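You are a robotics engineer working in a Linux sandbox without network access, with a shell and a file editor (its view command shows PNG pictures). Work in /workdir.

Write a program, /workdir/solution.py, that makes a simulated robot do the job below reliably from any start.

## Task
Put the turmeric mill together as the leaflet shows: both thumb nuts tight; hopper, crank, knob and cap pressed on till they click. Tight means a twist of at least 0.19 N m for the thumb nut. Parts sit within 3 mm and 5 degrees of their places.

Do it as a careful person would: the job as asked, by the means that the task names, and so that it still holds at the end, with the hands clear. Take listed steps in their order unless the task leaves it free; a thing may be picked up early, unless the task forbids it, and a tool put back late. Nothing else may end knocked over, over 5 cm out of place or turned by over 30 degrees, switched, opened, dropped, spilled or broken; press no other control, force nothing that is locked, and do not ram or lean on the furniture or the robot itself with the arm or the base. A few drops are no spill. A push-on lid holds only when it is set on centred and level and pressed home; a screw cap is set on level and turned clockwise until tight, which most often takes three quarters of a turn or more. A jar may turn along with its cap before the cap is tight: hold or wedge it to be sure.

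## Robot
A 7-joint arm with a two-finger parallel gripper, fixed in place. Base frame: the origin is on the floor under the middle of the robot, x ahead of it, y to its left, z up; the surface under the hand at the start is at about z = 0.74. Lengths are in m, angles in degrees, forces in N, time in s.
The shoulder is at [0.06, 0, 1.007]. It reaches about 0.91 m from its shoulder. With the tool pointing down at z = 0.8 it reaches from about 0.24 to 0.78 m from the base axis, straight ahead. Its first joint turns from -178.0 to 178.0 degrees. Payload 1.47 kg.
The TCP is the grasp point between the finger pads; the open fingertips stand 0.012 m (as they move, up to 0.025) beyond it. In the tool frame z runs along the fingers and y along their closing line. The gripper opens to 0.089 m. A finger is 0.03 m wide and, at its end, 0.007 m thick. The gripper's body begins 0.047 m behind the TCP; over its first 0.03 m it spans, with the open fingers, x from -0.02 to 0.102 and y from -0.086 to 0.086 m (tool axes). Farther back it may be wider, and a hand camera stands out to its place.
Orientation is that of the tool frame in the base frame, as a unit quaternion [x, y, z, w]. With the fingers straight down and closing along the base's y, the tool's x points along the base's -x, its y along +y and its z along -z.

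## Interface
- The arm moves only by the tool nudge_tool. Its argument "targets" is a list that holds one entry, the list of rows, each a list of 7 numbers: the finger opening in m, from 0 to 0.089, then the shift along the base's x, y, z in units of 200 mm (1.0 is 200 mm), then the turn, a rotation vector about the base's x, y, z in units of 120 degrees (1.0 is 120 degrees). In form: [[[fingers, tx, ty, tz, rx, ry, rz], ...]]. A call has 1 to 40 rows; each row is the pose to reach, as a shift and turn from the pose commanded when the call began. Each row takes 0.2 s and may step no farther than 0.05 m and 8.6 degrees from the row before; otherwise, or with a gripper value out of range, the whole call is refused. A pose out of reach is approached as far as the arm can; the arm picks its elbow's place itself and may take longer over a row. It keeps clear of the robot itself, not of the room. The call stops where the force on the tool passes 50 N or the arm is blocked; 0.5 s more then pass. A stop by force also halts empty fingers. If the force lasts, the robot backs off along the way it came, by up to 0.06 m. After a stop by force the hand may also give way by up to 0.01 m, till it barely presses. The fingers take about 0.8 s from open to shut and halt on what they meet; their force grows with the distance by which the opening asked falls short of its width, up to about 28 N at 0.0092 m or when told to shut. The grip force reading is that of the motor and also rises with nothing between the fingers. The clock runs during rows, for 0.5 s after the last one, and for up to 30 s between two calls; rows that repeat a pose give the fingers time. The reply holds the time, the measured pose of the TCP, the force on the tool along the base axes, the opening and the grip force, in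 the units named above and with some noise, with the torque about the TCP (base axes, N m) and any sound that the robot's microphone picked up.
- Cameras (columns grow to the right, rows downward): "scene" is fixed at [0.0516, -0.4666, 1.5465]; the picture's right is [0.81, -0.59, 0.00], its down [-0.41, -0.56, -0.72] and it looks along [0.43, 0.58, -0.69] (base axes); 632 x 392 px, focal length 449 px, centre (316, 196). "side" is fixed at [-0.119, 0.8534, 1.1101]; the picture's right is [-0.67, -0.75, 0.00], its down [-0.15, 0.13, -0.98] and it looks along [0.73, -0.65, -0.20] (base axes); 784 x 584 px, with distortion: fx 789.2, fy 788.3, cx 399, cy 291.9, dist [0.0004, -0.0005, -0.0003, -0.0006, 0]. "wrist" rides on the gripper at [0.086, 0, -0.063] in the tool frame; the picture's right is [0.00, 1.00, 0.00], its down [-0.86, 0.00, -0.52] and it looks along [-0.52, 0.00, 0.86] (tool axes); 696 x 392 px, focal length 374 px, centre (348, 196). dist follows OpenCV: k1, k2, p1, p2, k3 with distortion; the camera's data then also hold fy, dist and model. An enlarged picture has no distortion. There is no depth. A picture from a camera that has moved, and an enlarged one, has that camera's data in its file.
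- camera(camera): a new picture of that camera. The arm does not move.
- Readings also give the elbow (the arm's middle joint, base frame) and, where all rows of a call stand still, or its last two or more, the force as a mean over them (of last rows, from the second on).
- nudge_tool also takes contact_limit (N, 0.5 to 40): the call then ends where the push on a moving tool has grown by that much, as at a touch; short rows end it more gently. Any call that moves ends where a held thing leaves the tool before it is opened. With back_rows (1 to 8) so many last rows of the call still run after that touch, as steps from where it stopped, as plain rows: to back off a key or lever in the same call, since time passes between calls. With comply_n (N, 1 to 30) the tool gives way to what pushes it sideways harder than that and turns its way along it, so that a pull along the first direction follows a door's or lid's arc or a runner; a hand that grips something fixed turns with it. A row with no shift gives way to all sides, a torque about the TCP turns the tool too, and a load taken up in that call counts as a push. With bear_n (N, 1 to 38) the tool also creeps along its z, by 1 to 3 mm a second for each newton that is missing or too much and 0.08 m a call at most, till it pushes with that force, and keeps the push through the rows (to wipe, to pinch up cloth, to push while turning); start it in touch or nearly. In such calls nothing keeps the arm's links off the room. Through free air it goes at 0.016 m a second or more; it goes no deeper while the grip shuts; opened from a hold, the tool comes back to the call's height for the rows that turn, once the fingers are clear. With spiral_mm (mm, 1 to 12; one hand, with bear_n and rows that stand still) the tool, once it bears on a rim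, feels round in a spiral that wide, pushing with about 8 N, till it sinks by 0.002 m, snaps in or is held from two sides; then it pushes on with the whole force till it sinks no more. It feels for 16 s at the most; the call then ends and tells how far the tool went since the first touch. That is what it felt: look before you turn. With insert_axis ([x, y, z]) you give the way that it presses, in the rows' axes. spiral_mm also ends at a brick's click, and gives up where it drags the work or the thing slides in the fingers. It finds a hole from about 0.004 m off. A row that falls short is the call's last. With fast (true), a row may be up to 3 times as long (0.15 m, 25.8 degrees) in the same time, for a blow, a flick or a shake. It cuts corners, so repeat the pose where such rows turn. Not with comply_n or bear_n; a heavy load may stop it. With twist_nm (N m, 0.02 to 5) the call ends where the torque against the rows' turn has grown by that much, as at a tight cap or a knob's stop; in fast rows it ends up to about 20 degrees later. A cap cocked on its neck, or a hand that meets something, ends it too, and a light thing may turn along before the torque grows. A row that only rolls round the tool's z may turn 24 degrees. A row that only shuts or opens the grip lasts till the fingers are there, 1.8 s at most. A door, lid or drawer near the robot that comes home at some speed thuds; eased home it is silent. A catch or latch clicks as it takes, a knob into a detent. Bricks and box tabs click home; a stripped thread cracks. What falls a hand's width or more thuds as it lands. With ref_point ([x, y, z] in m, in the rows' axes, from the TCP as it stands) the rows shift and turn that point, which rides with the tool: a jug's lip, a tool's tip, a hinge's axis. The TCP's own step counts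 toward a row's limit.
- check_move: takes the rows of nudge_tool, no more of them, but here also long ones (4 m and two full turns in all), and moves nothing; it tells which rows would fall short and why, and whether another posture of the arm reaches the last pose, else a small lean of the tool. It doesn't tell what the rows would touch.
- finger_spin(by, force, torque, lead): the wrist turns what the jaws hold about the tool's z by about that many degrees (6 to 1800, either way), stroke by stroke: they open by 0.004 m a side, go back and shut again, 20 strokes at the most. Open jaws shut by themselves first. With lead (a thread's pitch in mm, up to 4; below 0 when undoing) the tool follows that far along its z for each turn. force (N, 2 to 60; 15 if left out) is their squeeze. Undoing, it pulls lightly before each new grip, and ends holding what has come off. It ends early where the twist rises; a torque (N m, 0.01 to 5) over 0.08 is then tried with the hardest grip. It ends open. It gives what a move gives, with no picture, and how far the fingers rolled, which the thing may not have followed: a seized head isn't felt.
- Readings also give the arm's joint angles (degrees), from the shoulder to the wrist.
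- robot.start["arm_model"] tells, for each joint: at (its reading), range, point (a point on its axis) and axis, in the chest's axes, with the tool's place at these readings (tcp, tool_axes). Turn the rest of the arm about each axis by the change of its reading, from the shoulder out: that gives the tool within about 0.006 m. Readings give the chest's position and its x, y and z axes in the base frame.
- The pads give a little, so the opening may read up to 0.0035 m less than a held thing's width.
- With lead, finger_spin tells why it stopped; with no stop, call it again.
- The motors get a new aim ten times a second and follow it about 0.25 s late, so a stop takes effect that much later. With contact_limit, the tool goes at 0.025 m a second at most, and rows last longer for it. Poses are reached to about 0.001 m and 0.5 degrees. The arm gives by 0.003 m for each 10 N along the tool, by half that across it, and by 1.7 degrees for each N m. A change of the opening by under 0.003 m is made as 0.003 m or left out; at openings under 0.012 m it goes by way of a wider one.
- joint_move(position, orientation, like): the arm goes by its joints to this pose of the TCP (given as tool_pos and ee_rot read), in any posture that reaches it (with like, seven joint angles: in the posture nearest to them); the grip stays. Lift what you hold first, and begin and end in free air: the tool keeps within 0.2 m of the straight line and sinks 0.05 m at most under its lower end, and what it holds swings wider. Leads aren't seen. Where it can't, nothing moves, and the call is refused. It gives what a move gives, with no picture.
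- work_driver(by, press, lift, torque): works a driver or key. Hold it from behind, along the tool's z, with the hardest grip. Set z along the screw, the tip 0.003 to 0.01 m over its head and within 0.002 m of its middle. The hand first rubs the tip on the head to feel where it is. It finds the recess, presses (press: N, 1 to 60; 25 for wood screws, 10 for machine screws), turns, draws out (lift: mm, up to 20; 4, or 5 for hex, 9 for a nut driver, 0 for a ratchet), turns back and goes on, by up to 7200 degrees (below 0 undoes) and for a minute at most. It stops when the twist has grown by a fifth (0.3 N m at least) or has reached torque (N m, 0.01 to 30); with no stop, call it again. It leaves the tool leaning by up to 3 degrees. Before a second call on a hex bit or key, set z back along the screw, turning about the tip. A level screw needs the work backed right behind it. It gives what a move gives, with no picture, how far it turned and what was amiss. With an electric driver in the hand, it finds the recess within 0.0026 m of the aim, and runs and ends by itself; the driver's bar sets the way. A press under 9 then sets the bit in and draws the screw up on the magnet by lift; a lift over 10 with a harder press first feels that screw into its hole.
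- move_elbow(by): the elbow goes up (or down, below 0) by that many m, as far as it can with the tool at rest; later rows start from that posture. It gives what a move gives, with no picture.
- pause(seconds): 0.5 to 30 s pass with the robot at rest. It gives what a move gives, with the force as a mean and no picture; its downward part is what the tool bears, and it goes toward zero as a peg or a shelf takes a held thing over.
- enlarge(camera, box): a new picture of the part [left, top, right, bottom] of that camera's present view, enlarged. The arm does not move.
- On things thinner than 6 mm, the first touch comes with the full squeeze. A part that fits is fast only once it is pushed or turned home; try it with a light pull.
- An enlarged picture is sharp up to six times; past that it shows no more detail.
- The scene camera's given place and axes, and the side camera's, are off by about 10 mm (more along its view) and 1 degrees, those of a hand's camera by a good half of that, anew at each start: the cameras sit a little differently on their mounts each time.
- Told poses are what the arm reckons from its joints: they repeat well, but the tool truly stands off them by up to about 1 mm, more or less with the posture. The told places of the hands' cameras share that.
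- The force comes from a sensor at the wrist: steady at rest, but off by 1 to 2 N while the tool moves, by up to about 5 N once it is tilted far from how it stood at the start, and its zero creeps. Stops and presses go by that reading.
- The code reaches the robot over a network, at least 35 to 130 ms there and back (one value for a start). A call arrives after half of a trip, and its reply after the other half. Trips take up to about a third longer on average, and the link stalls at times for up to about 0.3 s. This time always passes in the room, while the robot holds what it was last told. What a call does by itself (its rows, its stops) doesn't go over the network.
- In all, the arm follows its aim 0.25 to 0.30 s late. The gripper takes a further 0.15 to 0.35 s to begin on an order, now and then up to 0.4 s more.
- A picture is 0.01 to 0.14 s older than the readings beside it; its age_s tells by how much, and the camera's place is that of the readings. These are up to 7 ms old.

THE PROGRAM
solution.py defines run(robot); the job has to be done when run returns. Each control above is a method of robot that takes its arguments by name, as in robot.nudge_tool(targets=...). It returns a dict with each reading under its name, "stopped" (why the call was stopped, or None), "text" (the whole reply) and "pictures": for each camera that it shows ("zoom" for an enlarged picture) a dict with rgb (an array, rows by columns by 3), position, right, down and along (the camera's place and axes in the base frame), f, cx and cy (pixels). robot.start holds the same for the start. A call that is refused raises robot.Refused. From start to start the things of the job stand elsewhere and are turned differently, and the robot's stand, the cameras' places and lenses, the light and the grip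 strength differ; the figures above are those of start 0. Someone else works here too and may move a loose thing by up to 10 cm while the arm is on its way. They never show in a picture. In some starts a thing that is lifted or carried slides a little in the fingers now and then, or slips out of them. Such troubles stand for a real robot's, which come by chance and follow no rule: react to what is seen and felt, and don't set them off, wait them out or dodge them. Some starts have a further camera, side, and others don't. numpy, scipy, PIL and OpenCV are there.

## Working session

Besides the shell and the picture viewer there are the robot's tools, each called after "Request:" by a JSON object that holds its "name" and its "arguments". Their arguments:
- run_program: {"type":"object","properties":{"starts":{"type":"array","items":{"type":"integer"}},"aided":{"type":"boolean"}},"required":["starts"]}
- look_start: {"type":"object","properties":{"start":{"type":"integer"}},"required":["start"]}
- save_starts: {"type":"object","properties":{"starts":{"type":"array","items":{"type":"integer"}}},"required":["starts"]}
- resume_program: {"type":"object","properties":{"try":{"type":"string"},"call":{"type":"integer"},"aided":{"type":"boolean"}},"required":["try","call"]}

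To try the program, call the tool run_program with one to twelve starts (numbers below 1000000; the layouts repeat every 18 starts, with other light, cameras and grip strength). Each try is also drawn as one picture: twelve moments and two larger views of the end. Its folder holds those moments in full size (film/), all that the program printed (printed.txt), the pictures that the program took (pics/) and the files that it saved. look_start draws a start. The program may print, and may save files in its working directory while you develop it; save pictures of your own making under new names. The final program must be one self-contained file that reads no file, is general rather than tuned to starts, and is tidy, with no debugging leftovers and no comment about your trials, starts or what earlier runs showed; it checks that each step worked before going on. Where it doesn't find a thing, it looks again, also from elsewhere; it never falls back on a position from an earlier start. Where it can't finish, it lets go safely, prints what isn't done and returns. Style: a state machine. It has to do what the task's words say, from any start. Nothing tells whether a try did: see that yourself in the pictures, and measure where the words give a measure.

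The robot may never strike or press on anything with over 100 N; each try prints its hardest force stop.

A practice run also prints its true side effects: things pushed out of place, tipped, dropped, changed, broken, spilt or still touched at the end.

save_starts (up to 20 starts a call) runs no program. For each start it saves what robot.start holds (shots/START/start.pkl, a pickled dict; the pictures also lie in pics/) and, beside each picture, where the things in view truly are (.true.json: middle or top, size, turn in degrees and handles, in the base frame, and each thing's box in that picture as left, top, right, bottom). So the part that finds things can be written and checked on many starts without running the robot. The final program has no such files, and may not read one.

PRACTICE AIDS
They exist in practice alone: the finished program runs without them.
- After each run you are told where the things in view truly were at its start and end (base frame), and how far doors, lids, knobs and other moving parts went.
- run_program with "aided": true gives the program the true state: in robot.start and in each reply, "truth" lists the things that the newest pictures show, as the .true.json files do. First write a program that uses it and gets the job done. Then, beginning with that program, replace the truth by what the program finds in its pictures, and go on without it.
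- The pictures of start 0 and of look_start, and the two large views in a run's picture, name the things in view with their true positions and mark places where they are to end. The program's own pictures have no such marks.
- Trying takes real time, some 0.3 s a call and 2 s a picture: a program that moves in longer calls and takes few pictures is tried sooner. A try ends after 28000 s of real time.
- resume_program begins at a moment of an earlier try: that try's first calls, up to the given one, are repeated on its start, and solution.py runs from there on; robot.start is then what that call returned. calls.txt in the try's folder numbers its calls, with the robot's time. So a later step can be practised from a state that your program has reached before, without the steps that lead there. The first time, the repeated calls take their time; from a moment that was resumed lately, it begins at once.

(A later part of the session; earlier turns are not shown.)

```bash
cd /workdir && cat dev/p0_head.py dev/p1_shapes.py dev/p2_parts.py
```

```text
"""Puts the turmeric mill together as its leaflet shows.

The hand camera does the seeing: drawn shapes are fitted to the edges in its pictures.
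A state machine takes the parts in the leaflet's order: find, pick, fit, check.
"""
import contextlib
import copy
import itertools
import math
from collections import Counter
from dataclasses import dataclass
from functools import cached_property, lru_cache

import cv2
import numpy as np
from scipy.optimize import least_squares
from scipy.spatial import cKDTree
from scipy.spatial.distance import cdist
from scipy.spatial.transform import Rotation

MM = 0.001
TABLE_Z = 0.74
UP = np.array([0.0, 0.0, 1.0])


# ---------------------------------------------------------------- geometry

def unit(v):
    return v / (np.linalg.norm(v, axis=-1, keepdims=True) + 1e-12)


def wrap(angle, period=360.0):
    return (angle + period / 2) % period - period / 2


def turn(vector):
    """The rotation matrix of a rotation vector in degrees."""
    return Rotation.from_rotvec(np.asarray(vector, float), degrees=True).as_matrix()


def turn_vector(matrix):
    return Rotation.from_matrix(matrix).as_rotvec(degrees=True)


def heading(v):
    return math.degrees(math.atan2(v[1], v[0]))


def level(angle):
    """The level unit vector with this heading."""
    return np.array([math.cos(math.radians(angle)), math.sin(math.radians(angle)), 0.0])


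def angle_between(a, b):
    return math.degrees(math.atan2(np.linalg.norm(np.cross(a, b)), np.dot(a, b)))


class Pose:
    """A place p and an attitude R."""

    def __init__(self, p=(0, 0, 0), R=None):
        self.p = np.array(p, float)
        self.R = np.eye(3) if R is None else np.array(R, float)

    def __matmul__(self, other):
        return Pose(self.p + self.R @ other.p, self.R @ other.R)

    def inverse(self):
        return Pose(-self.R.T @ self.p, self.R.T)

    def outer(self, points):
        return np.asarray(points) @ self.R.T + self.p

    def inner(self, points):
        return (np.asarray(points) - self.p) @ self.R

    def shifted(self, by):
        return Pose(self.p + by, self.R)

    def turned(self, vector, about=None):
        about = self.p if about is None else about
        R = turn(vector)
        return Pose(about + R @ (self.p - about), R @ self.R)

    def towards(self, other, share):
        step = turn_vector(other.R @ self.R.T)
        return Pose(self.p + share * (other.p - self.p), turn(share * step) @ self.R)

    def gap(self, other):
        """Distance and angle to another pose."""
        return np.linalg.norm(other.p - self.p), np.linalg.norm(turn_vector(other.R @ self.R.T))

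    def near(self, other, distance, angle):
        return np.all(np.array(self.gap(other)) < (distance, angle))

    @property
    def axis(self):
        return self.R[:, 2]

    @property
    def yaw(self):
        return heading(self.R[:, 0])


def upright(p, yaw=0.0):
    return Pose(p, turn([0, 0, yaw]))


# ---------------------------------------------------------------- shapes (given in mm)

class Turned:
    """A round piece: (z, radius) pairs from the bottom up. A cut takes material away.

    Above its foot, the rims of a smooth piece show only where they are its outline.
    """

    def __init__(self, profile, at=(0, 0), cut=False, smooth=False):
        self.z, self.r = np.array(profile, float).T * MM
        self.at, self.cut, self.smooth = np.array([*at, 0.0]) * MM, cut, smooth
        self.low = self.at + [-self.r.max(), -self.r.max(), self.z[0]]
        self.high = self.at + [self.r.max(), self.r.max(), self.z[-1]]

    def depth(self, P):
        z = P[..., 2]
        side = np.interp(z, self.z, self.r) - np.hypot(P[..., 0] - self.at[0], P[..., 1] - self.at[1])
        return np.minimum(side, np.minimum(z - self.z[0], self.z[-1] - z))

    def ring(self, z, r, step):
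        a = np.linspace(0, 2 * np.pi, max(10, int(2 * np.pi * r / step)), endpoint=False)
        out = np.c_[np.cos(a), np.sin(a), 0 * a]
        return self.at + z * UP + r * out, np.cross(UP, out)

    def hull(self, step):
        between = np.arange(self.z[0] + 2 * step, self.z[-1] - step, 2 * step)
        rings = [*zip(self.z, self.r), *zip(between, np.interp(between, self.z, self.r))]
        return np.vstack([self.ring(z, r, step)[0] for z, r in rings])

    def edges(self, eye, step):
        e = eye - self.at
        faces = np.c_[np.diff(self.z, append=self.z[-1]), -np.diff(self.r, append=0)]
        for k, (z, r) in enumerate(zip(self.z, self.r)):
            P, T = self.ring(z, r, step)
            sight = np.c_[np.cross(T, UP) @ e - r, np.full(len(P), e[2] - z)]
            shown = (sight @ faces[k - 1]) * (sight @ faces[k]) < 0 if self.smooth and k else slice(None)
            yield P[shown], T[shown]
        if self.cut:
            return
        for z0, r0, z1, r1 in zip(self.z, self.r, self.z[1:], self.r[1:]):
            if z1 - z0 < 1.2 * MM:
                continue
            cosine = (r0 + (r1 - r0) / (z1 - z0) * (e[2] - z0)) / (math.hypot(e[0], e[1]) + 1e-9)
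            if abs(cosine) < 1:
                for side in (-1, 1):
                    out = level(heading(e) + side * math.degrees(math.acos(cosine)))
                    yield line_points(self.at + z0 * UP + r0 * out, self.at + z1 * UP + r1 * out, step)


class Prism:
    """A convex outline, its corners anticlockwise, drawn up from z0 to z1."""

    def __init__(self, corners, z0, z1, cut=False):
        self.corners = np.c_[np.array(corners, float) * MM, np.zeros(len(corners))]
        self.z0, self.z1, self.cut = z0 * MM, z1 * MM, cut
        self.normals = unit(np.cross(np.roll(self.corners, -1, 0) - self.corners, UP))
        self.offsets = (self.normals * self.corners).sum(1)
        self.low, self.high = self.corners.min(0) + self.z0 * UP, self.corners.max(0) + self.z1 * UP

    def depth(self, P):
        depth = np.minimum(P[..., 2] - self.z0, self.z1 - P[..., 2])
        for normal, offset in zip(self.normals, self.offsets):
            depth = np.minimum(depth, offset - P[..., 0] * normal[0] - P[..., 1] * normal[1])
        return depth

    def hull(self, step):
        return np.vstack([points for points, _ in self.edges(None, step)])

    def edges(self, eye, step):
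        for a, b in zip(self.corners, np.roll(self.corners, -1, 0)):
            yield line_points(a + self.z0 * UP, b + self.z0 * UP, step)
            yield line_points(a + self.z1 * UP, b + self.z1 * UP, step)
            yield line_points(a + self.z0 * UP, a + self.z1 * UP, step)


class Block:
    """A box with rounded edges, which show only where they are its outline."""

    cut = False

    def __init__(self, x0, x1, y0, y1, z0, z1, radius):
        self.hull = box(x0, x1, y0, y1, z0, z1).hull
        self.low, self.high, self.radius = np.array([x0, y0, z0]) * MM, np.array([x1, y1, z1]) * MM, radius * MM
        self.middle, self.core = (self.low + self.high) / 2, (self.high - self.low) / 2 - self.radius

    def depth(self, P):
        beyond = np.abs(P - self.middle) - self.core
        return self.radius - np.linalg.norm(np.maximum(beyond, 0), axis=-1) - np.minimum(beyond.max(-1), 0)

    def edges(self, eye, step):
        for along, sides in itertools.product(np.eye(3), itertools.product((-1, 1), repeat=2)):
            corner = sides[0] * np.roll(along, 1) + sides[1] * np.roll(along, 2)
            middle = self.middle + corner * self.core
            out = unit(np.cross(along, eye - middle))
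            out *= np.sign(out @ corner)
            if (out * corner >= 0).all():
                middle = middle + self.radius * out
                yield line_points(middle - along * self.core, middle + along * self.core, step)


def line_points(a, b, step):
    count = max(1, round(np.linalg.norm(b - a) / step))
    share = (np.arange(count)[:, None] + 0.5) / count
    return a + share * (b - a), np.tile(unit(b - a), (count, 1))


def box(x0, x1, y0, y1, z0, z1, cut=False):
    return Prism([(x0, y0), (x1, y0), (x1, y1), (x0, y1)], z0, z1, cut)


def hexagon(flats, z0, z1, cut=False):
    return Prism([flats / math.sqrt(3) * level(30 + 60 * k)[:2] for k in range(6)], z0, z1, cut)


def bore(radius, z0, z1, at=(0, 0)):
    return Turned([(z0, radius), (z1, radius)], at, cut=True)


class Shape:
    """A solid made of pieces."""

    def __init__(self, *pieces):
        self.pieces = pieces
        self.low = np.min([piece.low for piece in pieces], 0)
        self.high = np.max([piece.high for piece in pieces], 0)
        self.middle = (self.low + self.high) / 2
        self.size = float((self.high - self.low).max())
        self.lumps = [piece.hull(4 * MM) for piece in pieces if not piece.cut]
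        self.hull = np.vstack(self.lumps)

    def contains(self, P, margin):
        """Which points lie deeper in the material than margin (or near it, if that is negative)."""
        P = np.asarray(P)
        found = np.zeros(P.shape[:-1], bool)
        near = ((P > self.low + min(margin, 0)) & (P < self.high - min(margin, 0))).all(-1)
        Q = P[near]
        inside = np.zeros(len(Q), bool)
        for piece in self.pieces:
            if not piece.cut:
                inside |= piece.depth(Q) > margin
        for piece in self.pieces:
            if piece.cut:
                inside &= piece.depth(Q) < -margin
        found[near] = inside
        return found

    def hides(self, P, eye):
        """Which points the solid hides from the eye."""
        rays = unit(eye - P)
        with np.errstate(divide="ignore", invalid="ignore"):
            ends = np.stack([(self.low - P) / rays, (self.high - P) / rays])
        first = np.maximum(np.nanmax(ends.min(0), 1), 0.3 * MM)
        last = np.nanmin(ends.max(0), 1)
        through = np.flatnonzero(last > first)
        share = np.linspace(0, 1, 48) ** 1.6
        along = first[through, None] + (last - first)[through, None] * share
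        hidden = np.zeros(len(P), bool)
        hidden[through] = self.contains(P[through, None] + along[..., None] * rays[through, None], 0.1 * MM).any(1)
        return hidden

    def edges(self, eye, step):
        """Points on the edges that the eye sees, and the edges' directions."""
        parts = [edge for piece in self.pieces for edge in piece.edges(eye, step)]
        P, T = np.vstack([p for p, _ in parts]), np.vstack([t for _, t in parts])
        seen = ~self.hides(P, eye)
        return P[seen], T[seen]

    @lru_cache(maxsize=None)
    def sketch(self, bearing, slant):
        """A few of the edge points that are seen from this direction."""
        way = math.sin(math.radians(slant)) * level(bearing) + math.cos(math.radians(slant)) * UP
        P, T = self.edges(self.middle + 0.35 * way, self.size / 16)
        chosen = np.linspace(0, len(P) - 1, min(len(P), 90)).astype(int)
        return P[chosen], T[chosen]


# ---------------------------------------------------------------- the mill and its parts
# The mill's axes, as the leaflet's reader sees it: x to the right, y to the back, z up from the table.

POST_X = 50
PIN_X = 66


def mill_shape():
    pieces = [box(-68.6, 68.6, -47.4, 47.4, 0.8, 9.8), box(-31, 31, 31.4, 36, 9.8, 21.8),
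              Turned([(53.9, 27), (80, 27), (80, 24.5), (87.1, 24.5), (88, 23.6)]),
              hexagon(37, 62, 87.2, cut=True), hexagon(39, 87.9, 88, cut=True),
              bore(5.35, 66.3, 66.4), bore(7.35, 66.3, 66.4)]
    for side in (-1, 1):
        pieces += [Turned([(9.8, 8), (133.6, 8), (133.6, 3), (157, 3), (158, 2)], (side * POST_X, 0)),
                   box(side * 28.8 - 2.1, side * 28.8 + 2.1, -39.5, 31.4, 9.8, 17.3),
                   box(side * 34.5 - 8.5, side * 34.5 + 8.5, -6.8, 6.8, 57, 72.9)]
        pieces += [Turned([(9.8, 4.1), (10.6, 4.1)], (side * 59.2, y)) for y in (-37.1, 37.1)]
    return Shape(*pieces)


def leaflet_shape():
    shape = Shape(box(-211, 211, 0, 2, 0, 297), box(-202, 202, -0.01, 0, 7.5, 93), *LEAFLET_PLAN.pieces)
    shape.hull = MM * np.array([(x, 0, z) for x in np.linspace(-211, 211, 43) for z in np.linspace(0, 297, 31)])
    return shape


def tube(profile, radius):
    return Shape(Turned(profile), bore(radius, profile[0][0], profile[-1][0]))


@dataclass(frozen=True)
class Hold:
    """Where the jaws take a part (mm): about this point, reaching dip below it, turned by a multiple of step.

    Jaws that come askew by some degrees turn the part to their own line as they shut.
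    """
    point: tuple
    width: float
    dip: float
    spin: float = 0
    step: float = 15
    askew: float = 0


@dataclass(frozen=True)
class Kind:
    """A kind of part. The first hold is the one for fitting it; period is the turn after which it looks the same.

    tilts are the angles of its axis from the vertical at which it can rest, the one that it comes in first.
    """
    name: str
    colour: str
    shape: Shape
    holds: tuple = ()
    period: float = 0
    tilts: tuple = (0, 90, 180)

    def stance(self, tilt):
        return resting(self.shape, turn([0, tilt, 0]), np.zeros(3))


def resting(shape, R, spot):
    """The pose of a shape with this attitude whose middle is over a spot of the table."""
    middle = R @ shape.middle
    return Pose(spot - [middle[0], middle[1], 0 if R[2, 2] > 0.9999 else (shape.hull @ R[2]).min()], R)


MILL = Kind("mill", "green", mill_shape())
LEAFLET_PLAN = Shape(box(98, 179.5, -0.01, 0, 24.5, 79.4))
LEAFLET_STANCE = Pose([0, 0, 2 * MM], turn([-30, 0, 0]))
LEAFLET = Kind("leaflet", "green", leaflet_shape())
HOLDER = Kind("spindle holder", "wood", Shape(box(-34, 34, -34, 34, 0, 4), box(-21.5, 21.5, -21.5, 21.5, 4, 29.3),
                                              bore(6, 4, 29.3)), period=90, tilts=(0,))
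RING_BURR = Kind("ring burr", "dark", Shape(hexagon(36, 0, 34), bore(13.4, 0, 34)),
                 (Hold((0, 0, 29), 36, 7, 90, 60), Hold((0, 0, 24), 41, 7, 0, 60)), period=60, tilts=(0, 90))
SCOOP = Kind("scoop", "wood", Shape(Block(-26.1, -21.2, -30, 30, 0, 33.6, 2), Block(21.2, 26.1, -30, 30, 0, 33.6, 2),
                                    Block(-26.1, 26.1, -30, -26, 0, 33.6, 2), Block(-26.1, 26.1, 26, 30, 0, 33.6, 2),
                                    Block(-26.1, 26.1, -30, 30, 0, 2.3, 1.1), box(-21.2, 21.2, -26, 26, 2, 2.4),
                                    Block(-7.1, 7.1, -72.2, -28, 12.8, 26.9, 3.5)),
             (Hold((0, -54, 20), 14, 8, 90, 180), Hold((0, 0, 24), 52, 10, 90, 180), Hold((0, 0, 31), 60, 2.5, 0, 180)),
             period=360)
SPINDLE = Kind("spindle", "steel", Shape(Turned([(0, 4), (1, 5), (119.5, 5), (119.5, 3.5), (128, 3.5), (129, 2.5)])),
               (Hold((0, 0, 100), 10, 14),), tilts=(0, 90))
SPACER = Kind("spacer", "brass", tube([(0.3, 8), (11.7, 8)], 5.35), (Hold((0, 0, 6), 16, 4),), tilts=(0, 90))
CONE_BURR = Kind("cone burr", "dark", tube([(0, 12.2), (16, 8), (27, 8)], 5.35), (Hold((0, 0, 22), 16, 5),),
                 tilts=(0, 99, 180))
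AUGER = Kind("auger", "orange", Shape(Turned([(0, 7.9), (20, 7.9)]), Turned([(3, 10.5), (16.5, 10.5)]), bore(5.8, 0, 20)),
             (Hold((0, 0, 10), 21, 7),), tilts=(0, 90))
HOPPER = Kind("hopper", "brass", Shape(Turned([(0, 28), (16.5, 28), (35, 37), (43.7, 37)]),
                                       Turned([(0, 24.9), (16.5, 24.9), (33, 34.1), (43.7, 34.1)], cut=True)),
              (Hold((0, 0, 39), 74, 5),), tilts=(0, 76, 180))
BRIDGE = Kind("bridge", "green", Shape(box(-61.9, 61.9, -12.9, 12.9, 0.2, 9.7), bore(8.25, 0.2, 9.7),
                                       bore(3.35, 0.2, 9.7, (-POST_X, 0)), bore(3.35, 0.2, 9.7, (POST_X, 0))),
              tuple(Hold((0, 0, 5), 25.8, 3.5, 0, 180, askew) for askew in (0, -35, 35)), period=180, tilts=(0,))
BUSH = Kind("bush", "brass", tube([(0, 7.7), (8.9, 7.7), (8.9, 11.5), (17.6, 11.5)], 5.3), (Hold((0, 0, 13.5), 23, 3),),
            tilts=(0, 67, 90, 180))
THUMB_NUT = Kind("thumb nut", "dark", tube([(0, 7.5), (5.5, 7.5), (5.5, 13), (13.65, 12.25)], 3.4),
                 (Hold((0, 0, 9.5), 25.6, 4),), tilts=(0, 45, 90, 180))
FINENESS_RING = Kind("fineness ring", "steel", tube([(0.1, 17.5), (10.8, 17.25)], 5.55),
                     (Hold((0, 0, 5.5), 35.2, 3.5),), tilts=(0, 90))
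CRANK = Kind("crank", "dark", Shape(Turned([(0.4, 11), (11.2, 11)]), box(9, 73.7, -7, 7, 0.6, 7.9), bore(5.25, 0.4, 11.2),
                                    Turned([(7.9, 4), (23.1, 4), (24.1, 3)], (PIN_X, 0))),
             (Hold((0, 0, 6), 22, 4, 0, 180), Hold((PIN_X, 0, 16), 8, 7)), period=360, tilts=(0,))
CAP = Kind("cap", "red", Shape(Turned([(0.3, 9), (12.2, 9), (15, 7.2)], smooth=True), bore(3.9, 0.3, 9)),
           (Hold((0, 0, 7), 18, 4),))
KNOB = Kind("knob", "wood", Shape(Turned([(0, 9), (15, 9), (20.8, 13), (29.8, 13), (34.7, 10.5), (38, 5.5)], smooth=True),
                                  bore(4.7, 0, 15)),
            (Hold((0, 0, 26), 26, 9),), tilts=(90, 79, 0))


@dataclass(frozen=True)
class Press:
    """Where the fingertips press a part home (mm): this high over its foot, and this far to the front of its axis."""
    top: float
    opening: float = 0
    front: float = 0
    lean: float = 0


@dataclass(frozen=True)
class Peg:
    """The end of a part that others are slipped over, and how far it may stand from its place (mm)."""
    owner: Kind
    shape: Shape
    play: float


SPINDLE_END = Peg(SPINDLE, Shape(Turned([(-15, 5), (-9.5, 5), (-9.5, 3.5), (-1, 3.5), (0, 2.5)])), 7.5)
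CRANK_PIN = Peg(CRANK, Shape(Turned([(-16.2, 4), (-1, 4), (0, 3)])), 2.5)


@dataclass(frozen=True, eq=False)
class Job:
    """One part of the leaflet. Heights are those of the part's foot over the table, in mm.

    The part meets the mill at entry and is let go at release. yaws are the hand's, in the mill's axes.
    """
    kind: Kind
    seat: tuple
    entry: float
    release: float
    peg: Peg = None
    yaws: tuple = (0, 180)
    leans: tuple = (0, 10, 20)
    press: Press = None


JOBS = [
    Job(RING_BURR, (0, 0, 62), 88, 67, yaws=(30, 150, 210, 330)),
    Job(SCOOP, (0, 0.8, 10), 10, 10, yaws=(270,), leans=(15, 25)),
    Job(SPINDLE, (0, 0, 56), 96, 56, yaws=(0, 180, 270), leans=(0, 10, 20, 30, 40)),
    Job(SPACER, (0, 0, 68), 185, 120, SPINDLE_END),
    Job(CONE_BURR, (0, 0, 80), 185, 105, SPINDLE_END),
    Job(AUGER, (0, 0, 107), 185, 119, SPINDLE_END),
    Job(HOPPER, (0, 0, 80), 185, 88, press=Press(44.5, front=37, lean=25)),
    Job(BRIDGE, (0, 0, 134), 185, 134, SPINDLE_END),
    Job(BUSH, (0, 0, 135), 185, 135, SPINDLE_END),
    Job(THUMB_NUT, (-POST_X, 0, 144), 158, 149, leans=(0,)),
    Job(THUMB_NUT, (POST_X, 0, 144), 158, 149, leans=(0,)),
    Job(FINENESS_RING, (0, 0, 153), 185, 153, SPINDLE_END),
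    Job(CRANK, (0, 0, 164), 185, 165, SPINDLE_END, yaws=(180, 0), press=Press(12, opening=12)),
    Job(CAP, (0, 0, 176.5), 185, 177, SPINDLE_END, press=Press(15)),
    Job(KNOB, (PIN_X, 0, 172), 188, 173, CRANK_PIN, yaws=(0, 180, 270), press=Press(38)),
]


def quarter_turns(kind, tilt):
    """How often a part has to be turned and put down till it stands upright. The spindle is turned in the hand."""
    return 0 if kind is SPINDLE else round(tilt / 90)


@dataclass(eq=False)
class Thing:
    """Something on the table or on the mill, how surely it was seen, and whether from near by and two sides."""
    kind: Kind
    pose: Pose
    score: float = 1.0
    loose: bool = True
    studied: bool = False

    @property
    def shape(self):
        return self.kind.shape

    @property
    def points(self):
        return self.pose.outer(self.shape.hull)

    @property
    def middle(self):
        return self.pose.outer(self.shape.middle)

    @property
    def tilt(self):
        return angle_between(self.pose.axis, UP)

    @property
    def turns(self):
        """Whether a turn about the vertical shows."""
        return bool(self.kind.period) or abs(self.pose.axis[2]) < 0.9

    @property
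    def quarter_turns(self):
        return quarter_turns(self.kind, self.tilt)

    def like(self, other):
        """Of the poses in which it would look the same, the one that is turned most like another."""
        spin = turn_vector(self.pose.R.T @ other.R)[2]
        return self.pose @ upright(np.zeros(3), spin - wrap(spin, self.kind.period or 1))

    def at(self, pose):
        return Thing(self.kind, pose, self.score)
```

```bash
cd /workdir && cat dev/p3_vision.py dev/p4_arm.py
```

```text
# ---------------------------------------------------------------- seeing

WIDE_OPEN = 0.089
TOLD_CAMERA = Pose([0.0862, 0, -0.0632], turn([0, -31.13, 0]) @ turn([0, 0, 90]))


class View:
    """A picture with its camera. The camera's x is right, its y down, its z ahead."""

    def __init__(self, picture, mount, opening=WIDE_OPEN):
        axes = np.array([picture["right"], picture["down"], picture["along"]]).T
        self.told = Pose(picture["position"], Rotation.from_matrix(axes).as_matrix())
        self.mount = mount
        self.f, self.centre = picture["f"], np.array([picture["cx"], picture["cy"]]) - 0.5
        self.rgb = np.ascontiguousarray(picture["rgb"])
        self.extent = np.array(self.rgb.shape[1::-1])
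        self.tones = cv2.GaussianBlur(np.log(self.rgb.astype(np.float32) + 20), (0, 0), 0.8)
        self.tool = self.told @ TOLD_CAMERA.inverse()
        self.opening = opening

    @property
    def camera(self):
        return self.told @ self.mount

    @cached_property
    def fingers(self):
        return finger_shape(self.opening), self.tool

    def project(self, P):
        Q = self.camera.inner(P)
        return self.centre + self.f * Q[..., :2] / np.maximum(Q[..., 2:], 1e-3)

    def rays(self, pixels):
        Q = (np.asarray(pixels, float) - self.centre) / self.f
        return np.concatenate([Q, np.ones_like(Q[..., :1])], -1) @ self.camera.R.T

    def at_height(self, pixels, z):
        rays, eye = self.rays(pixels), self.camera.p
        return eye + rays * (z - eye[2]) / np.minimum(rays[..., 2:], -1e-3)

    def pixel_size(self, point):
        return max(self.camera.inner(point)[2], 0.02) / self.f

    def shows(self, pixels, margin=2):
        return ((pixels > margin) & (pixels < self.extent - 1 - margin)).all(-1)

    def sample(self, image, pixels):
        pixels = np.asarray(pixels, np.float32)
        flat = pixels.reshape(len(pixels), -1, 2)
        values = cv2.remap(image, flat, None, cv2.INTER_LINEAR, borderMode=cv2.BORDER_REPLICATE)
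        return values.reshape(pixels.shape[:-1] + image.shape[2:])

    def silhouette(self, shape, pose):
        mask = np.zeros(self.extent[::-1], np.uint8)
        for lump in shape.lumps:
            points = pose.outer(lump)
            pixels = self.project(points[self.camera.inner(points)[:, 2] > 0.02])
            if len(pixels) > 2:
                cv2.fillConvexPoly(mask, cv2.convexHull(np.int32(pixels * 8)), 1, shift=3)
        return mask


class Outline:
    """The edges of a shape that one view should show."""

    NOISE = 0.012
    CLEAR = 0.03

    def __init__(self, view, shape, pose, screens=(), count=60):
        self.view = view
        eye = view.camera.p
        self.pixel = view.pixel_size(pose.outer(shape.middle))
        P, T = shape.edges(pose.inner(eye), max(shape.size / count, 2.5 * self.pixel))
        seen = view.shows(view.project(pose.outer(P)), 3)
        for screen, place in (view.fingers, *screens):
            seen &= ~screen.hides(place.inner(pose.outer(P)), place.inner(eye))
        self.P, self.T, self.share = P[seen], T[seen], seen.mean()

    def pixels(self, pose):
        """Where the edge points fall, and the directions across the edges."""
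        pixels = self.view.project(pose.outer(self.P))
        along = unit(self.view.project(pose.outer(self.P + 0.1 * MM * self.T)) - pixels)
        return pixels, along[:, ::-1] * [-1, 1]

    def match(self, pose, reach):
        """The likeliest edge within reach pixels of each point: its offset, normal and strength."""
        pixels, across = self.pixels(pose)
        span = int(reach) + 1
        line = pixels[:, None] + np.arange(-span - 2, span + 3)[:, None] * across[:, None]
        beside = across[:, None, ::-1] * [-1, 1]
        tones = sum(self.view.sample(self.view.tones, line + k * beside) for k in (-1.5, 0, 1.5)) / 3
        slope = np.linalg.norm(tones[:, 2:] - tones[:, :-2], axis=2) / 2
        steps = np.arange(-span, span + 1)
        left, mid, right = slope[:, :-2], slope[:, 1:-1], slope[:, 2:]
        strength = np.where((mid > left) & (mid >= right), np.clip(mid - self.NOISE, 0, None), 0)
        strength = strength / (strength + self.CLEAR)
        best = (strength * np.exp(-2 * (steps / reach) ** 2)).argmax(1)
        pick = np.arange(len(best)), best
        bend = np.minimum(left[pick] - 2 * mid[pick] + right[pick], -1e-9)
        return steps[best] + np.clip(0.5 * (left[pick] - right[pick]) / bend, -0.5, 0.5), across, strength[pick]

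    def equations(self, pose, pivot, reach):
        """How far (mm) each point is from its edge, and how shifting and turning the shape or the camera acts on that."""
        reach = max(reach * MM / self.pixel, 2.0)
        offset, across, strength = self.match(pose, reach)
        X, camera = pose.outer(self.P), self.view.camera
        Q = camera.inner(X)
        pull = np.c_[across, -(across * Q[:, :2]).sum(1) / Q[:, 2]]
        push = pull @ camera.R.T
        degree = math.radians(1) / MM
        J = np.c_[push, np.cross(X - pivot, push) * degree, -pull, -np.cross(Q, pull) * degree]
        size = Q[:, 2] / self.view.f / MM
        return J, offset * size, strength / (0.4 + size) ** 2, reach * size / 2.5

    def support(self, pose):
        """For each point, how plainly the picture has an edge there (0 to 1)."""
        reach = max(0.7 * MM / self.pixel, 2.0)
        offset, _, strength = self.match(pose, reach)
        return np.minimum(1.5 * strength, 1) * np.exp(-3 * (offset / reach) ** 2)


def fit(views, shape, pose, slack, reaches=(3, 2, 1.2, 0.7, 0.5), screens=(), pivot=None, axes=None, mount=None):
    """Draws a shape onto the edges in the views. Returns its pose and the share of its edges that is seen.

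    slack tells how far it may be off: three shifts (mm) and three turns (degrees) along the axes.
    A given mount is the camera's, and is put right as well.
    """
    pivot = shape.middle if pivot is None else pivot
    axes = np.eye(3) if axes is None else axes
    slack = np.r_[slack, (10, 10, 10, 1, 1, 1) if mount else np.zeros(6)]
    ways = np.kron(np.diag([1, 1, 0, 0]), axes) + np.kron(np.diag([0, 0, 1, 1]), np.eye(3))
    ways = (ways * slack)[:, slack > 0]
    gone = np.zeros(ways.shape[1])
    drawn_at = None
    for reach in reaches:
        if drawn_at is None or mount or not pose.near(drawn_at, 0.8 * MM, 2):
            outlines = [Outline(view, shape, pose, screens) for view in views]
            outlines, drawn_at = [outline for outline in outlines if len(outline.P) > 5], pose
        if not outlines:
            return pose, 0.0
        rows = [outline.equations(pose, pose.outer(pivot), reach) for outline in outlines]
        J, miss, weight, scale = (np.concatenate(column) for column in zip(*rows))
        J, x = J @ ways, np.zeros(len(gone))
        for _ in range(5):
            w = weight / (1 + ((J @ x - miss) / scale) ** 2) ** 2
            x = np.linalg.solve(J.T @ (w[:, None] * J) + np.eye(len(x)), J.T @ (w * miss) - gone)
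        gone += x
        step = ways @ x
        pose = pose.turned(step[3:6], pose.outer(pivot)).shifted(step[:3] * MM)
        if mount:
            mount.p, mount.R = mount.outer(step[6:9] * MM), mount.R @ turn(step[9:])
    return pose, float(np.concatenate([outline.support(pose) for outline in outlines]).mean())


def explained(view, shape, pose, screens):
    """The share of the picture's edges within a shape's silhouette that the shape accounts for."""
    outline = Outline(view, shape, pose, screens, count=200)
    drawn = np.zeros(view.extent[::-1], np.uint8)
    columns, rows = np.int32(np.round(outline.pixels(pose)[0])).T
    drawn[rows, columns] = 1
    tones = blurred(view.tones, 1.5)
    slope = np.sqrt(sum(cv2.Sobel(tones, -1, *way, scale=1 / 8) ** 2 for way in ((1, 0), (0, 1))).sum(2))
    edges = ramp(slope, 0.022, 0.05) * view.silhouette(shape, pose)
    for screen in (view.fingers, *screens):
        edges *= 1 - view.silhouette(*screen)
    return float(((edges * widened(drawn, max(4, MM / outline.pixel))).sum() + 1) / (edges.sum() + 1))


# A hue is the pair log(red / green), log(blue / green), less the table's: its angle, spread and least size.
HUES = {"red": (-3, 22, 0.45), "orange": (-45, 16, 0.55), "wood": (-56, 14, 0.24),
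        "brass": (-75, 12, 0.33), "green": (196, 25, 0.18)}


def shades(view):
    return cv2.GaussianBlur(np.log(view.rgb.astype(np.float32) + 8), (0, 0), 0.8)


def ramp(value, none, full):
    return np.clip((value - none) / (full - none), 0, 1)


def blurred(image, sigma):
    return cv2.GaussianBlur(image, (0, 0), sigma)


def widened(mask, radius):
    return cv2.dilate(mask, cv2.getStructuringElement(cv2.MORPH_ELLIPSE, (2 * int(radius) + 1,) * 2))


class Finder:
    """Searches one view for shapes that rest on the table: by colour first, then by their edges."""

    GRID = 36

    def __init__(self, view, table_shade, table_z, screens=()):
        self.view, self.table_z, self.screens = view, table_z, screens
        self.pixel = view.pixel_size(view.at_height(view.centre, table_z))
        self.free = np.ones(view.extent[::-1], np.float32)
        for shape, pose in (view.fingers, *screens):
            self.free[widened(view.silhouette(shape, pose), 1 + 2 * MM / self.pixel) > 0] = 0
        red, green, blue = cv2.split(shades(view) - table_shade.astype(np.float32))
        self.strength, self.hue = cv2.cartToPolar(red - green, blue - green, angleInDegrees=True)
        light = (red + green + blue) / 3
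        self.contrast = light - self.surroundings(np.where(self.free > 0, light, 0))

    def surroundings(self, image):
        """The median over a hand's width about each pixel."""
        small = cv2.resize(image, None, fx=self.pixel / 0.005, fy=self.pixel / 0.005, interpolation=cv2.INTER_AREA)
        small = cv2.medianBlur(np.uint8(np.clip(small * 64 + 160, 0, 255)), 21)
        return cv2.resize((np.float32(small) - 160) / 64, image.shape[::-1])

    @lru_cache(maxsize=16)
    def colour(self, name):
        """For each pixel, how well it suits a colour (0 to 1)."""
        if name in HUES:
            angle, spread, least = HUES[name]
            suits = np.exp(-0.5 * (wrap(self.hue - angle) / spread) ** 4) * ramp(self.strength, 0.75 * least, 1.15 * least)
        elif name == "dark":
            suits = ramp(self.strength, 0.24, 0.14) * ramp(self.contrast, -0.3, -0.6)
        else:
            detail = np.abs(self.contrast - blurred(self.contrast, 2 * MM / self.pixel))
            suits = ramp(self.strength, 0.26, 0.16) * ramp(blurred(detail, 3 * MM / self.pixel), 0.012, 0.05)
            suits *= ramp(self.contrast, -1.0, -0.7)
        return np.float32(suits * self.free)

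    def seeds(self, colour, size):
        """Pixels about which a thing of this colour and size may lie."""
        amount = blurred(self.colour(colour), size / 6 / self.pixel)
        span = 2 * int(size / 2.5 / self.pixel) + 1
        rows, columns = np.nonzero((amount == cv2.dilate(amount, np.ones((span, span)))) & (amount > 0.15))
        seeds = []
        for k in np.argsort(-amount[rows, columns]):
            pixel = np.array([columns[k], rows[k]], float)
            if all(np.abs(pixel - other).max() > span / 2 for other in seeds):
                seeds.append(pixel)
        return seeds

    def patch(self, pixel, size, colour):
        """A coarse view about a pixel, with the edge strength in eight directions and the colour."""
        view, half = self.view, int(1.4 * self.GRID)
        scale = min(1.0, self.GRID * view.pixel_size(view.at_height(pixel, self.table_z)) / size)
        patch = copy.copy(view)
        patch.f, patch.centre = view.f * scale, (view.centre - pixel) * scale + half
        patch.extent = np.array([2 * half + 1] * 2)
        span = round(patch.extent[0] / scale)
        corner = np.array([[1, 0, (span - 1) / 2 - pixel[0]], [0, 1, (span - 1) / 2 - pixel[1]]])
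        tones, colour, free = (cv2.resize(cv2.warpAffine(layer, corner, (span, span)), tuple(patch.extent),
                                          interpolation=cv2.INTER_AREA)
                               for layer in (view.tones, self.colour(colour), self.free))
        gx, gy = (cv2.Sobel(tones, -1, *way, scale=1 / 8) for way in ((1, 0), (0, 1)))
        slopes = np.array([np.linalg.norm(gx * way[0] + gy * way[1], axis=2) for way in map(level, np.arange(8) * 22.5)])
        slopes = np.clip(slopes - np.roll(slopes, 4, 0) - Outline.NOISE, 0, None) * (cv2.erode(free, None) > 0.9)
        edges = np.array([blurred(cv2.dilate(layer / (layer + 0.05), None), 0.8) for layer in np.float32(slopes)])
        return patch, edges, colour

    def slide(self, patch, edges, colour, shape, pose, reach):
        """Slides a shape over a patch. Returns the best score and the pose that has it."""
        middle = pose.outer(shape.middle)
        way = pose.inner(patch.camera.p) - shape.middle
        P, T = shape.sketch(15 * round(heading(way) / 15), 10 * round(angle_between(way, UP) / 10))
        pixels = patch.project(pose.outer(P))
        along = patch.project(pose.outer(P + MM * T)) - pixels
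        layer = np.round(np.arctan2(along[:, 0], -along[:, 1]) / np.pi * 8).astype(int) % 8
        column, row = np.clip(np.round(pixels).astype(int) - reach, 0, patch.extent - 2 * reach - 1).T
        windows = np.lib.stride_tricks.sliding_window_view(edges, (2 * reach + 1,) * 2, (1, 2))
        inside = patch.silhouette(shape, pose)[reach:-reach, reach:-reach]
        rim = widened(inside, 4) - widened(inside, 1)
        kernel = np.float32(inside / max(inside.sum(), 1) - 0.7 * rim / max(rim.sum(), 1))
        score = windows[layer, row, column].mean(0) * (0.2 + cv2.matchTemplate(colour, kernel, cv2.TM_CCORR))
        best = np.array(np.unravel_index(score.argmax(), score.shape))[::-1] - reach
        return score.max(), pose.shifted(patch.at_height(patch.project(middle) + best, middle[2]) - middle)

    def suit(self, shape, pose, colour):
        """How well the colour fills a shape's silhouette and ends at its rim."""
        inside = self.view.silhouette(shape, pose)
        gap = 1 + 1.5 * MM / self.pixel
        rim = widened(inside, 3 * gap) - widened(inside, gap)
        shares = [(self.colour(colour) * mask).sum() / max((self.free * mask).sum(), 1) for mask in (inside, rim)]
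        return float(ramp(shares[0], 0, 0.6) * (1 - 0.7 * shares[1]))

    def search(self, shape, colour, stance, yaws, within):
        """Yields (score, pose) for each place where the shape may stand in its stance."""
        height = self.table_z + stance.outer(shape.middle)[2]
        for seed in self.seeds(colour, shape.size):
            spot = self.view.at_height(seed, height)
            if not within(spot):
                continue
            patch = self.patch(seed, shape.size, colour)
            poses = [upright([0, 0, self.table_z], yaw) @ stance for yaw in yaws]
            poses = [pose.shifted(spot - pose.outer(shape.middle)) for pose in poses]
            tries = sorted((self.slide(*patch, shape, pose, self.GRID // 2) for pose in poses), key=lambda t: -t[0])
            tries = [self.slide(*patch, shape, pose, 4) for _, pose in tries[:6]]
            score, pose = max(tries, key=lambda t: t[0])
            if score > 0.12:
                yield self.judge(shape, colour, pose, len(yaws) > 1)

    def judge(self, shape, colour, pose, turns):
        """Fits a shape that is roughly in place. Returns its score and pose."""
        reach = max(shape.size / self.GRID * 1.5, 2.5 * self.pixel) / MM
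        pose, support = fit([self.view], shape, pose, (5, 5, 0, 0, 0, 10 * turns),
                            reach * np.array([1, 0.7, 0.4, 0.2]), self.screens)
        seen = min(1.0, 1.25 * Outline(self.view, shape, pose, self.screens).share)
        return support * seen * self.suit(shape, pose, colour), pose


# ---------------------------------------------------------------- the arm

FINGERS_DOWN = np.diag([-1.0, 1.0, -1.0])


def tool_attitude(yaw, lean=0.0):
    """Fingers down with the camera toward yaw + 180; a positive lean lifts the camera's side."""
    return turn([0, 0, yaw]) @ turn([0, lean, 0]) @ FINGERS_DOWN


def tip_length(opening):
    """How far the fingertips stand beyond the TCP."""
    return math.sqrt(0.055 ** 2 - (opening / 2 - 0.009) ** 2) - 0.030


def tilt_and_yaw(R):
    """Splits a tool attitude into a turn about the vertical and a tilt that follows it."""
    hinge = np.cross(-UP, R[:, 2])
    tilt = unit(hinge) * angle_between(-UP, R[:, 2])
    return tilt, heading((turn(-tilt) @ R @ FINGERS_DOWN)[:, 0])


class Kinematics:
    """Tells which poses the arm reaches, and where its links then are."""

    def __init__(self, start):
        model = start["arm_model"]
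        chest = np.array(start["chest position"])
        self.at = np.radians(model["at"])
        self.low, self.high = np.radians(model["range"]).T
        self.points = np.array(model["point"]) + chest
        self.axes = unit(np.array(model["axis"]))
        self.tool = Pose(model["tcp"] + chest, Rotation.from_matrix(np.array(model["tool_axes"]).T).as_matrix())
        self.shoulder = self.points[1]

    def forward(self, q):
        """The tool's pose, and a point and the axis of each joint."""
        turns = Rotation.from_rotvec(self.axes * (q - self.at)[:, None]).as_matrix()
        R, t = np.eye(3), np.zeros(3)
        points, axes = np.empty((7, 3)), np.empty((7, 3))
        for k in range(7):
            points[k], axes[k] = R @ self.points[k] + t, R @ self.axes[k]
            R = R @ turns[k]
            t = points[k] - R @ self.points[k]
        return Pose(t, R) @ self.tool, points, axes

    def solve(self, goal):
        """Joint angles in degrees with the elbow up, or None where the pose is out of reach."""
        wrist = goal.p - 0.247 * goal.axis - self.shoulder
        if not 0.2 < np.linalg.norm(wrist) < 0.73:
            return None
        azimuth = heading(wrist)
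        q = np.radians([azimuth, 10, 0, 90, 0, 75, wrap(azimuth - 180 - tilt_and_yaw(goal.R)[1])])
        moving = [0, 1, 3, 4, 5, 6]
        for _ in range(25):
            pose, points, axes = self.forward(q)
            miss = np.r_[goal.p - pose.p, 0.2 * np.radians(turn_vector(goal.R @ pose.R.T))]
            if np.linalg.norm(miss) < 0.3 * MM:
                q[6] = wrap(q[6], 2 * np.pi)
                inside = ((q > self.low + 0.03) & (q < self.high - 0.03)).all()
                return np.degrees(q) if inside and q[3] < math.radians(170) else None
            J = np.vstack([np.cross(axes, pose.p - points).T, 0.2 * axes.T])[:, moving]
            step = np.linalg.solve(J.T @ J + 1e-5 * np.eye(6), J.T @ miss)
            q[moving] += step * min(1.0, 0.5 / np.abs(step).max())
        return None

    def links(self, joints):
        """Points along the forearm and the wrist."""
        pose, points, axes = self.forward(np.radians(joints))
        bend = points[4] + axes[4] * np.dot(points[3] - points[4], axes[4])
        chain = [points[3], bend, points[4], points[6] - 0.097 * pose.axis, points[6]]
        return np.vstack([line_points(a, b, 0.025)[0] for a, b in zip(chain, chain[1:])])


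class Arm:
    """Moves and pictures. Rows count from the pose last commanded, which is kept as aim."""

    def __init__(self, robot):
        self.robot = robot
        self.reading = robot.start
        self.opening = WIDE_OPEN
        self.kinematics = Kinematics(robot.start)
        self.mount = Pose()
        self.offsets = []
        self.sounds = ""
        self.lens = self.view(robot.start["pictures"]["wrist"])
        self.aim = self.pose

    @property
    def read_pose(self):
        return Pose(self.reading["tool_pos"], Rotation.from_quat(self.reading["ee_rot"]).as_matrix())

    @property
    def pose(self):
        """The tool's pose, without the steady offset between its reading and the camera's."""
        offset = np.median(self.offsets, 0)
        return self.read_pose.shifted(offset[:3]).turned(offset[3:])

    @property
    def joints(self):
        return np.array(self.reading["joint angles"])

    @property
    def width(self):
        return self.reading["grip_width"]

    @property
    def force(self):
        return np.array(self.reading["wrist_force"])

    @property
    def hand_camera(self):
        """The camera's pose in the tool's frame."""
        return TOLD_CAMERA @ self.mount

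    def call(self, control, aim=None, **arguments):
        """Runs a control that should end at aim. Returns why it stopped, if it did."""
        self.reading = getattr(self.robot, control)(**arguments)
        self.sounds += self.reading.get("heard") or ""
        stopped = self.reading["stopped"]
        give = (4 + 0.9 * np.linalg.norm(self.force)) * MM
        self.aim = self.pose if aim is None or stopped or self.pose.gap(aim)[0] > give else aim
        return stopped

    def send(self, poses, **options):
        """Runs through the poses, one a row."""
        for first in range(0, len(poses), 40):
            batch, origin = poses[first:first + 40], self.aim
            rows = [[self.opening, *(pose.p - origin.p) / 0.2, *turn_vector(pose.R @ origin.R.T) / 120] for pose in batch]
            aim = None if "bear_n" in options else batch[-1]
            if self.call("nudge_tool", aim, targets=[np.array(rows).tolist()], **options) or self.aim is not aim:
                break
        return self.reading["stopped"]

    def line(self, goal, step=0.03, rest=1, **options):
        """Goes straight to a pose."""
        return self.send(straight(self.aim, goal, step) + [goal] * rest, **options)

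    def shift(self, by, **options):
        return self.line(self.aim.shifted(by), **options)

    def stand(self, rows=2, **options):
        return self.send([self.aim] * rows, **options)

    def set_opening(self, opening):
        self.opening = float(np.clip(opening, 0.0, WIDE_OPEN))
        self.stand(2)

    def swing(self, goal, joints):
        """Goes to a pose by the joints, in free air. Where that is refused, rows follow the same way."""
        offset = np.median(self.offsets, 0)
        told = goal.shifted(-offset[:3]).turned(-offset[3:])
        try:
            return self.call("joint_move", goal, position=told.p.tolist(), like=joints.tolist(),
                             orientation=Rotation.from_matrix(told.R).as_quat().tolist())
        except self.robot.Refused:
            marks = [self.kinematics.forward(q)[0] for q in np.radians(np.linspace(self.joints, joints, 12)[1:-1])]
            return self.send([pose for a, b in zip([self.aim, *marks], [*marks, goal]) for pose in straight(a, b, 0.03)])

    def view(self, picture):
        view, read = View(picture, self.mount, self.width), self.read_pose
        self.offsets.append(np.r_[view.tool.p - read.p, turn_vector(view.tool.R @ read.R.T)])
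        return view

    def look(self, point=None, span=None):
        """A picture from the hand; with a point, enlarged so that it is span high there."""
        if point is not None:
            Q = (self.pose @ self.hand_camera).inner(point)
            half = max(self.lens.f * span / Q[2] / 2, self.lens.extent[1] / 12) * self.lens.extent / self.lens.extent[1]
            if half[1] < 0.45 * self.lens.extent[1]:
                middle = np.clip(self.lens.centre + self.lens.f * Q[:2] / Q[2], half, self.lens.extent - half)
                frame = [int(round(edge)) for edge in (*(middle - half), *(middle + half))]
                return self.view(self.robot.enlarge(camera="wrist", box=frame)["pictures"]["zoom"])
        return self.view(self.robot.camera(camera="wrist")["pictures"]["wrist"])

    def facing(self, point, distance, R, row=0.0):
        """The tool pose from which the camera sees a point; row is its angle below the picture's middle."""
        sight = distance * np.array([0, math.sin(math.radians(row)), math.cos(math.radians(row))])
        return Pose(point - R @ self.hand_camera.outer(sight), R)


def straight(start, goal, step):
    distance, angle = start.gap(goal)
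    count = max(1, math.ceil(distance / step), math.ceil(angle / 8))
    return [start.towards(goal, k / count) for k in range(1, count + 1)]
```

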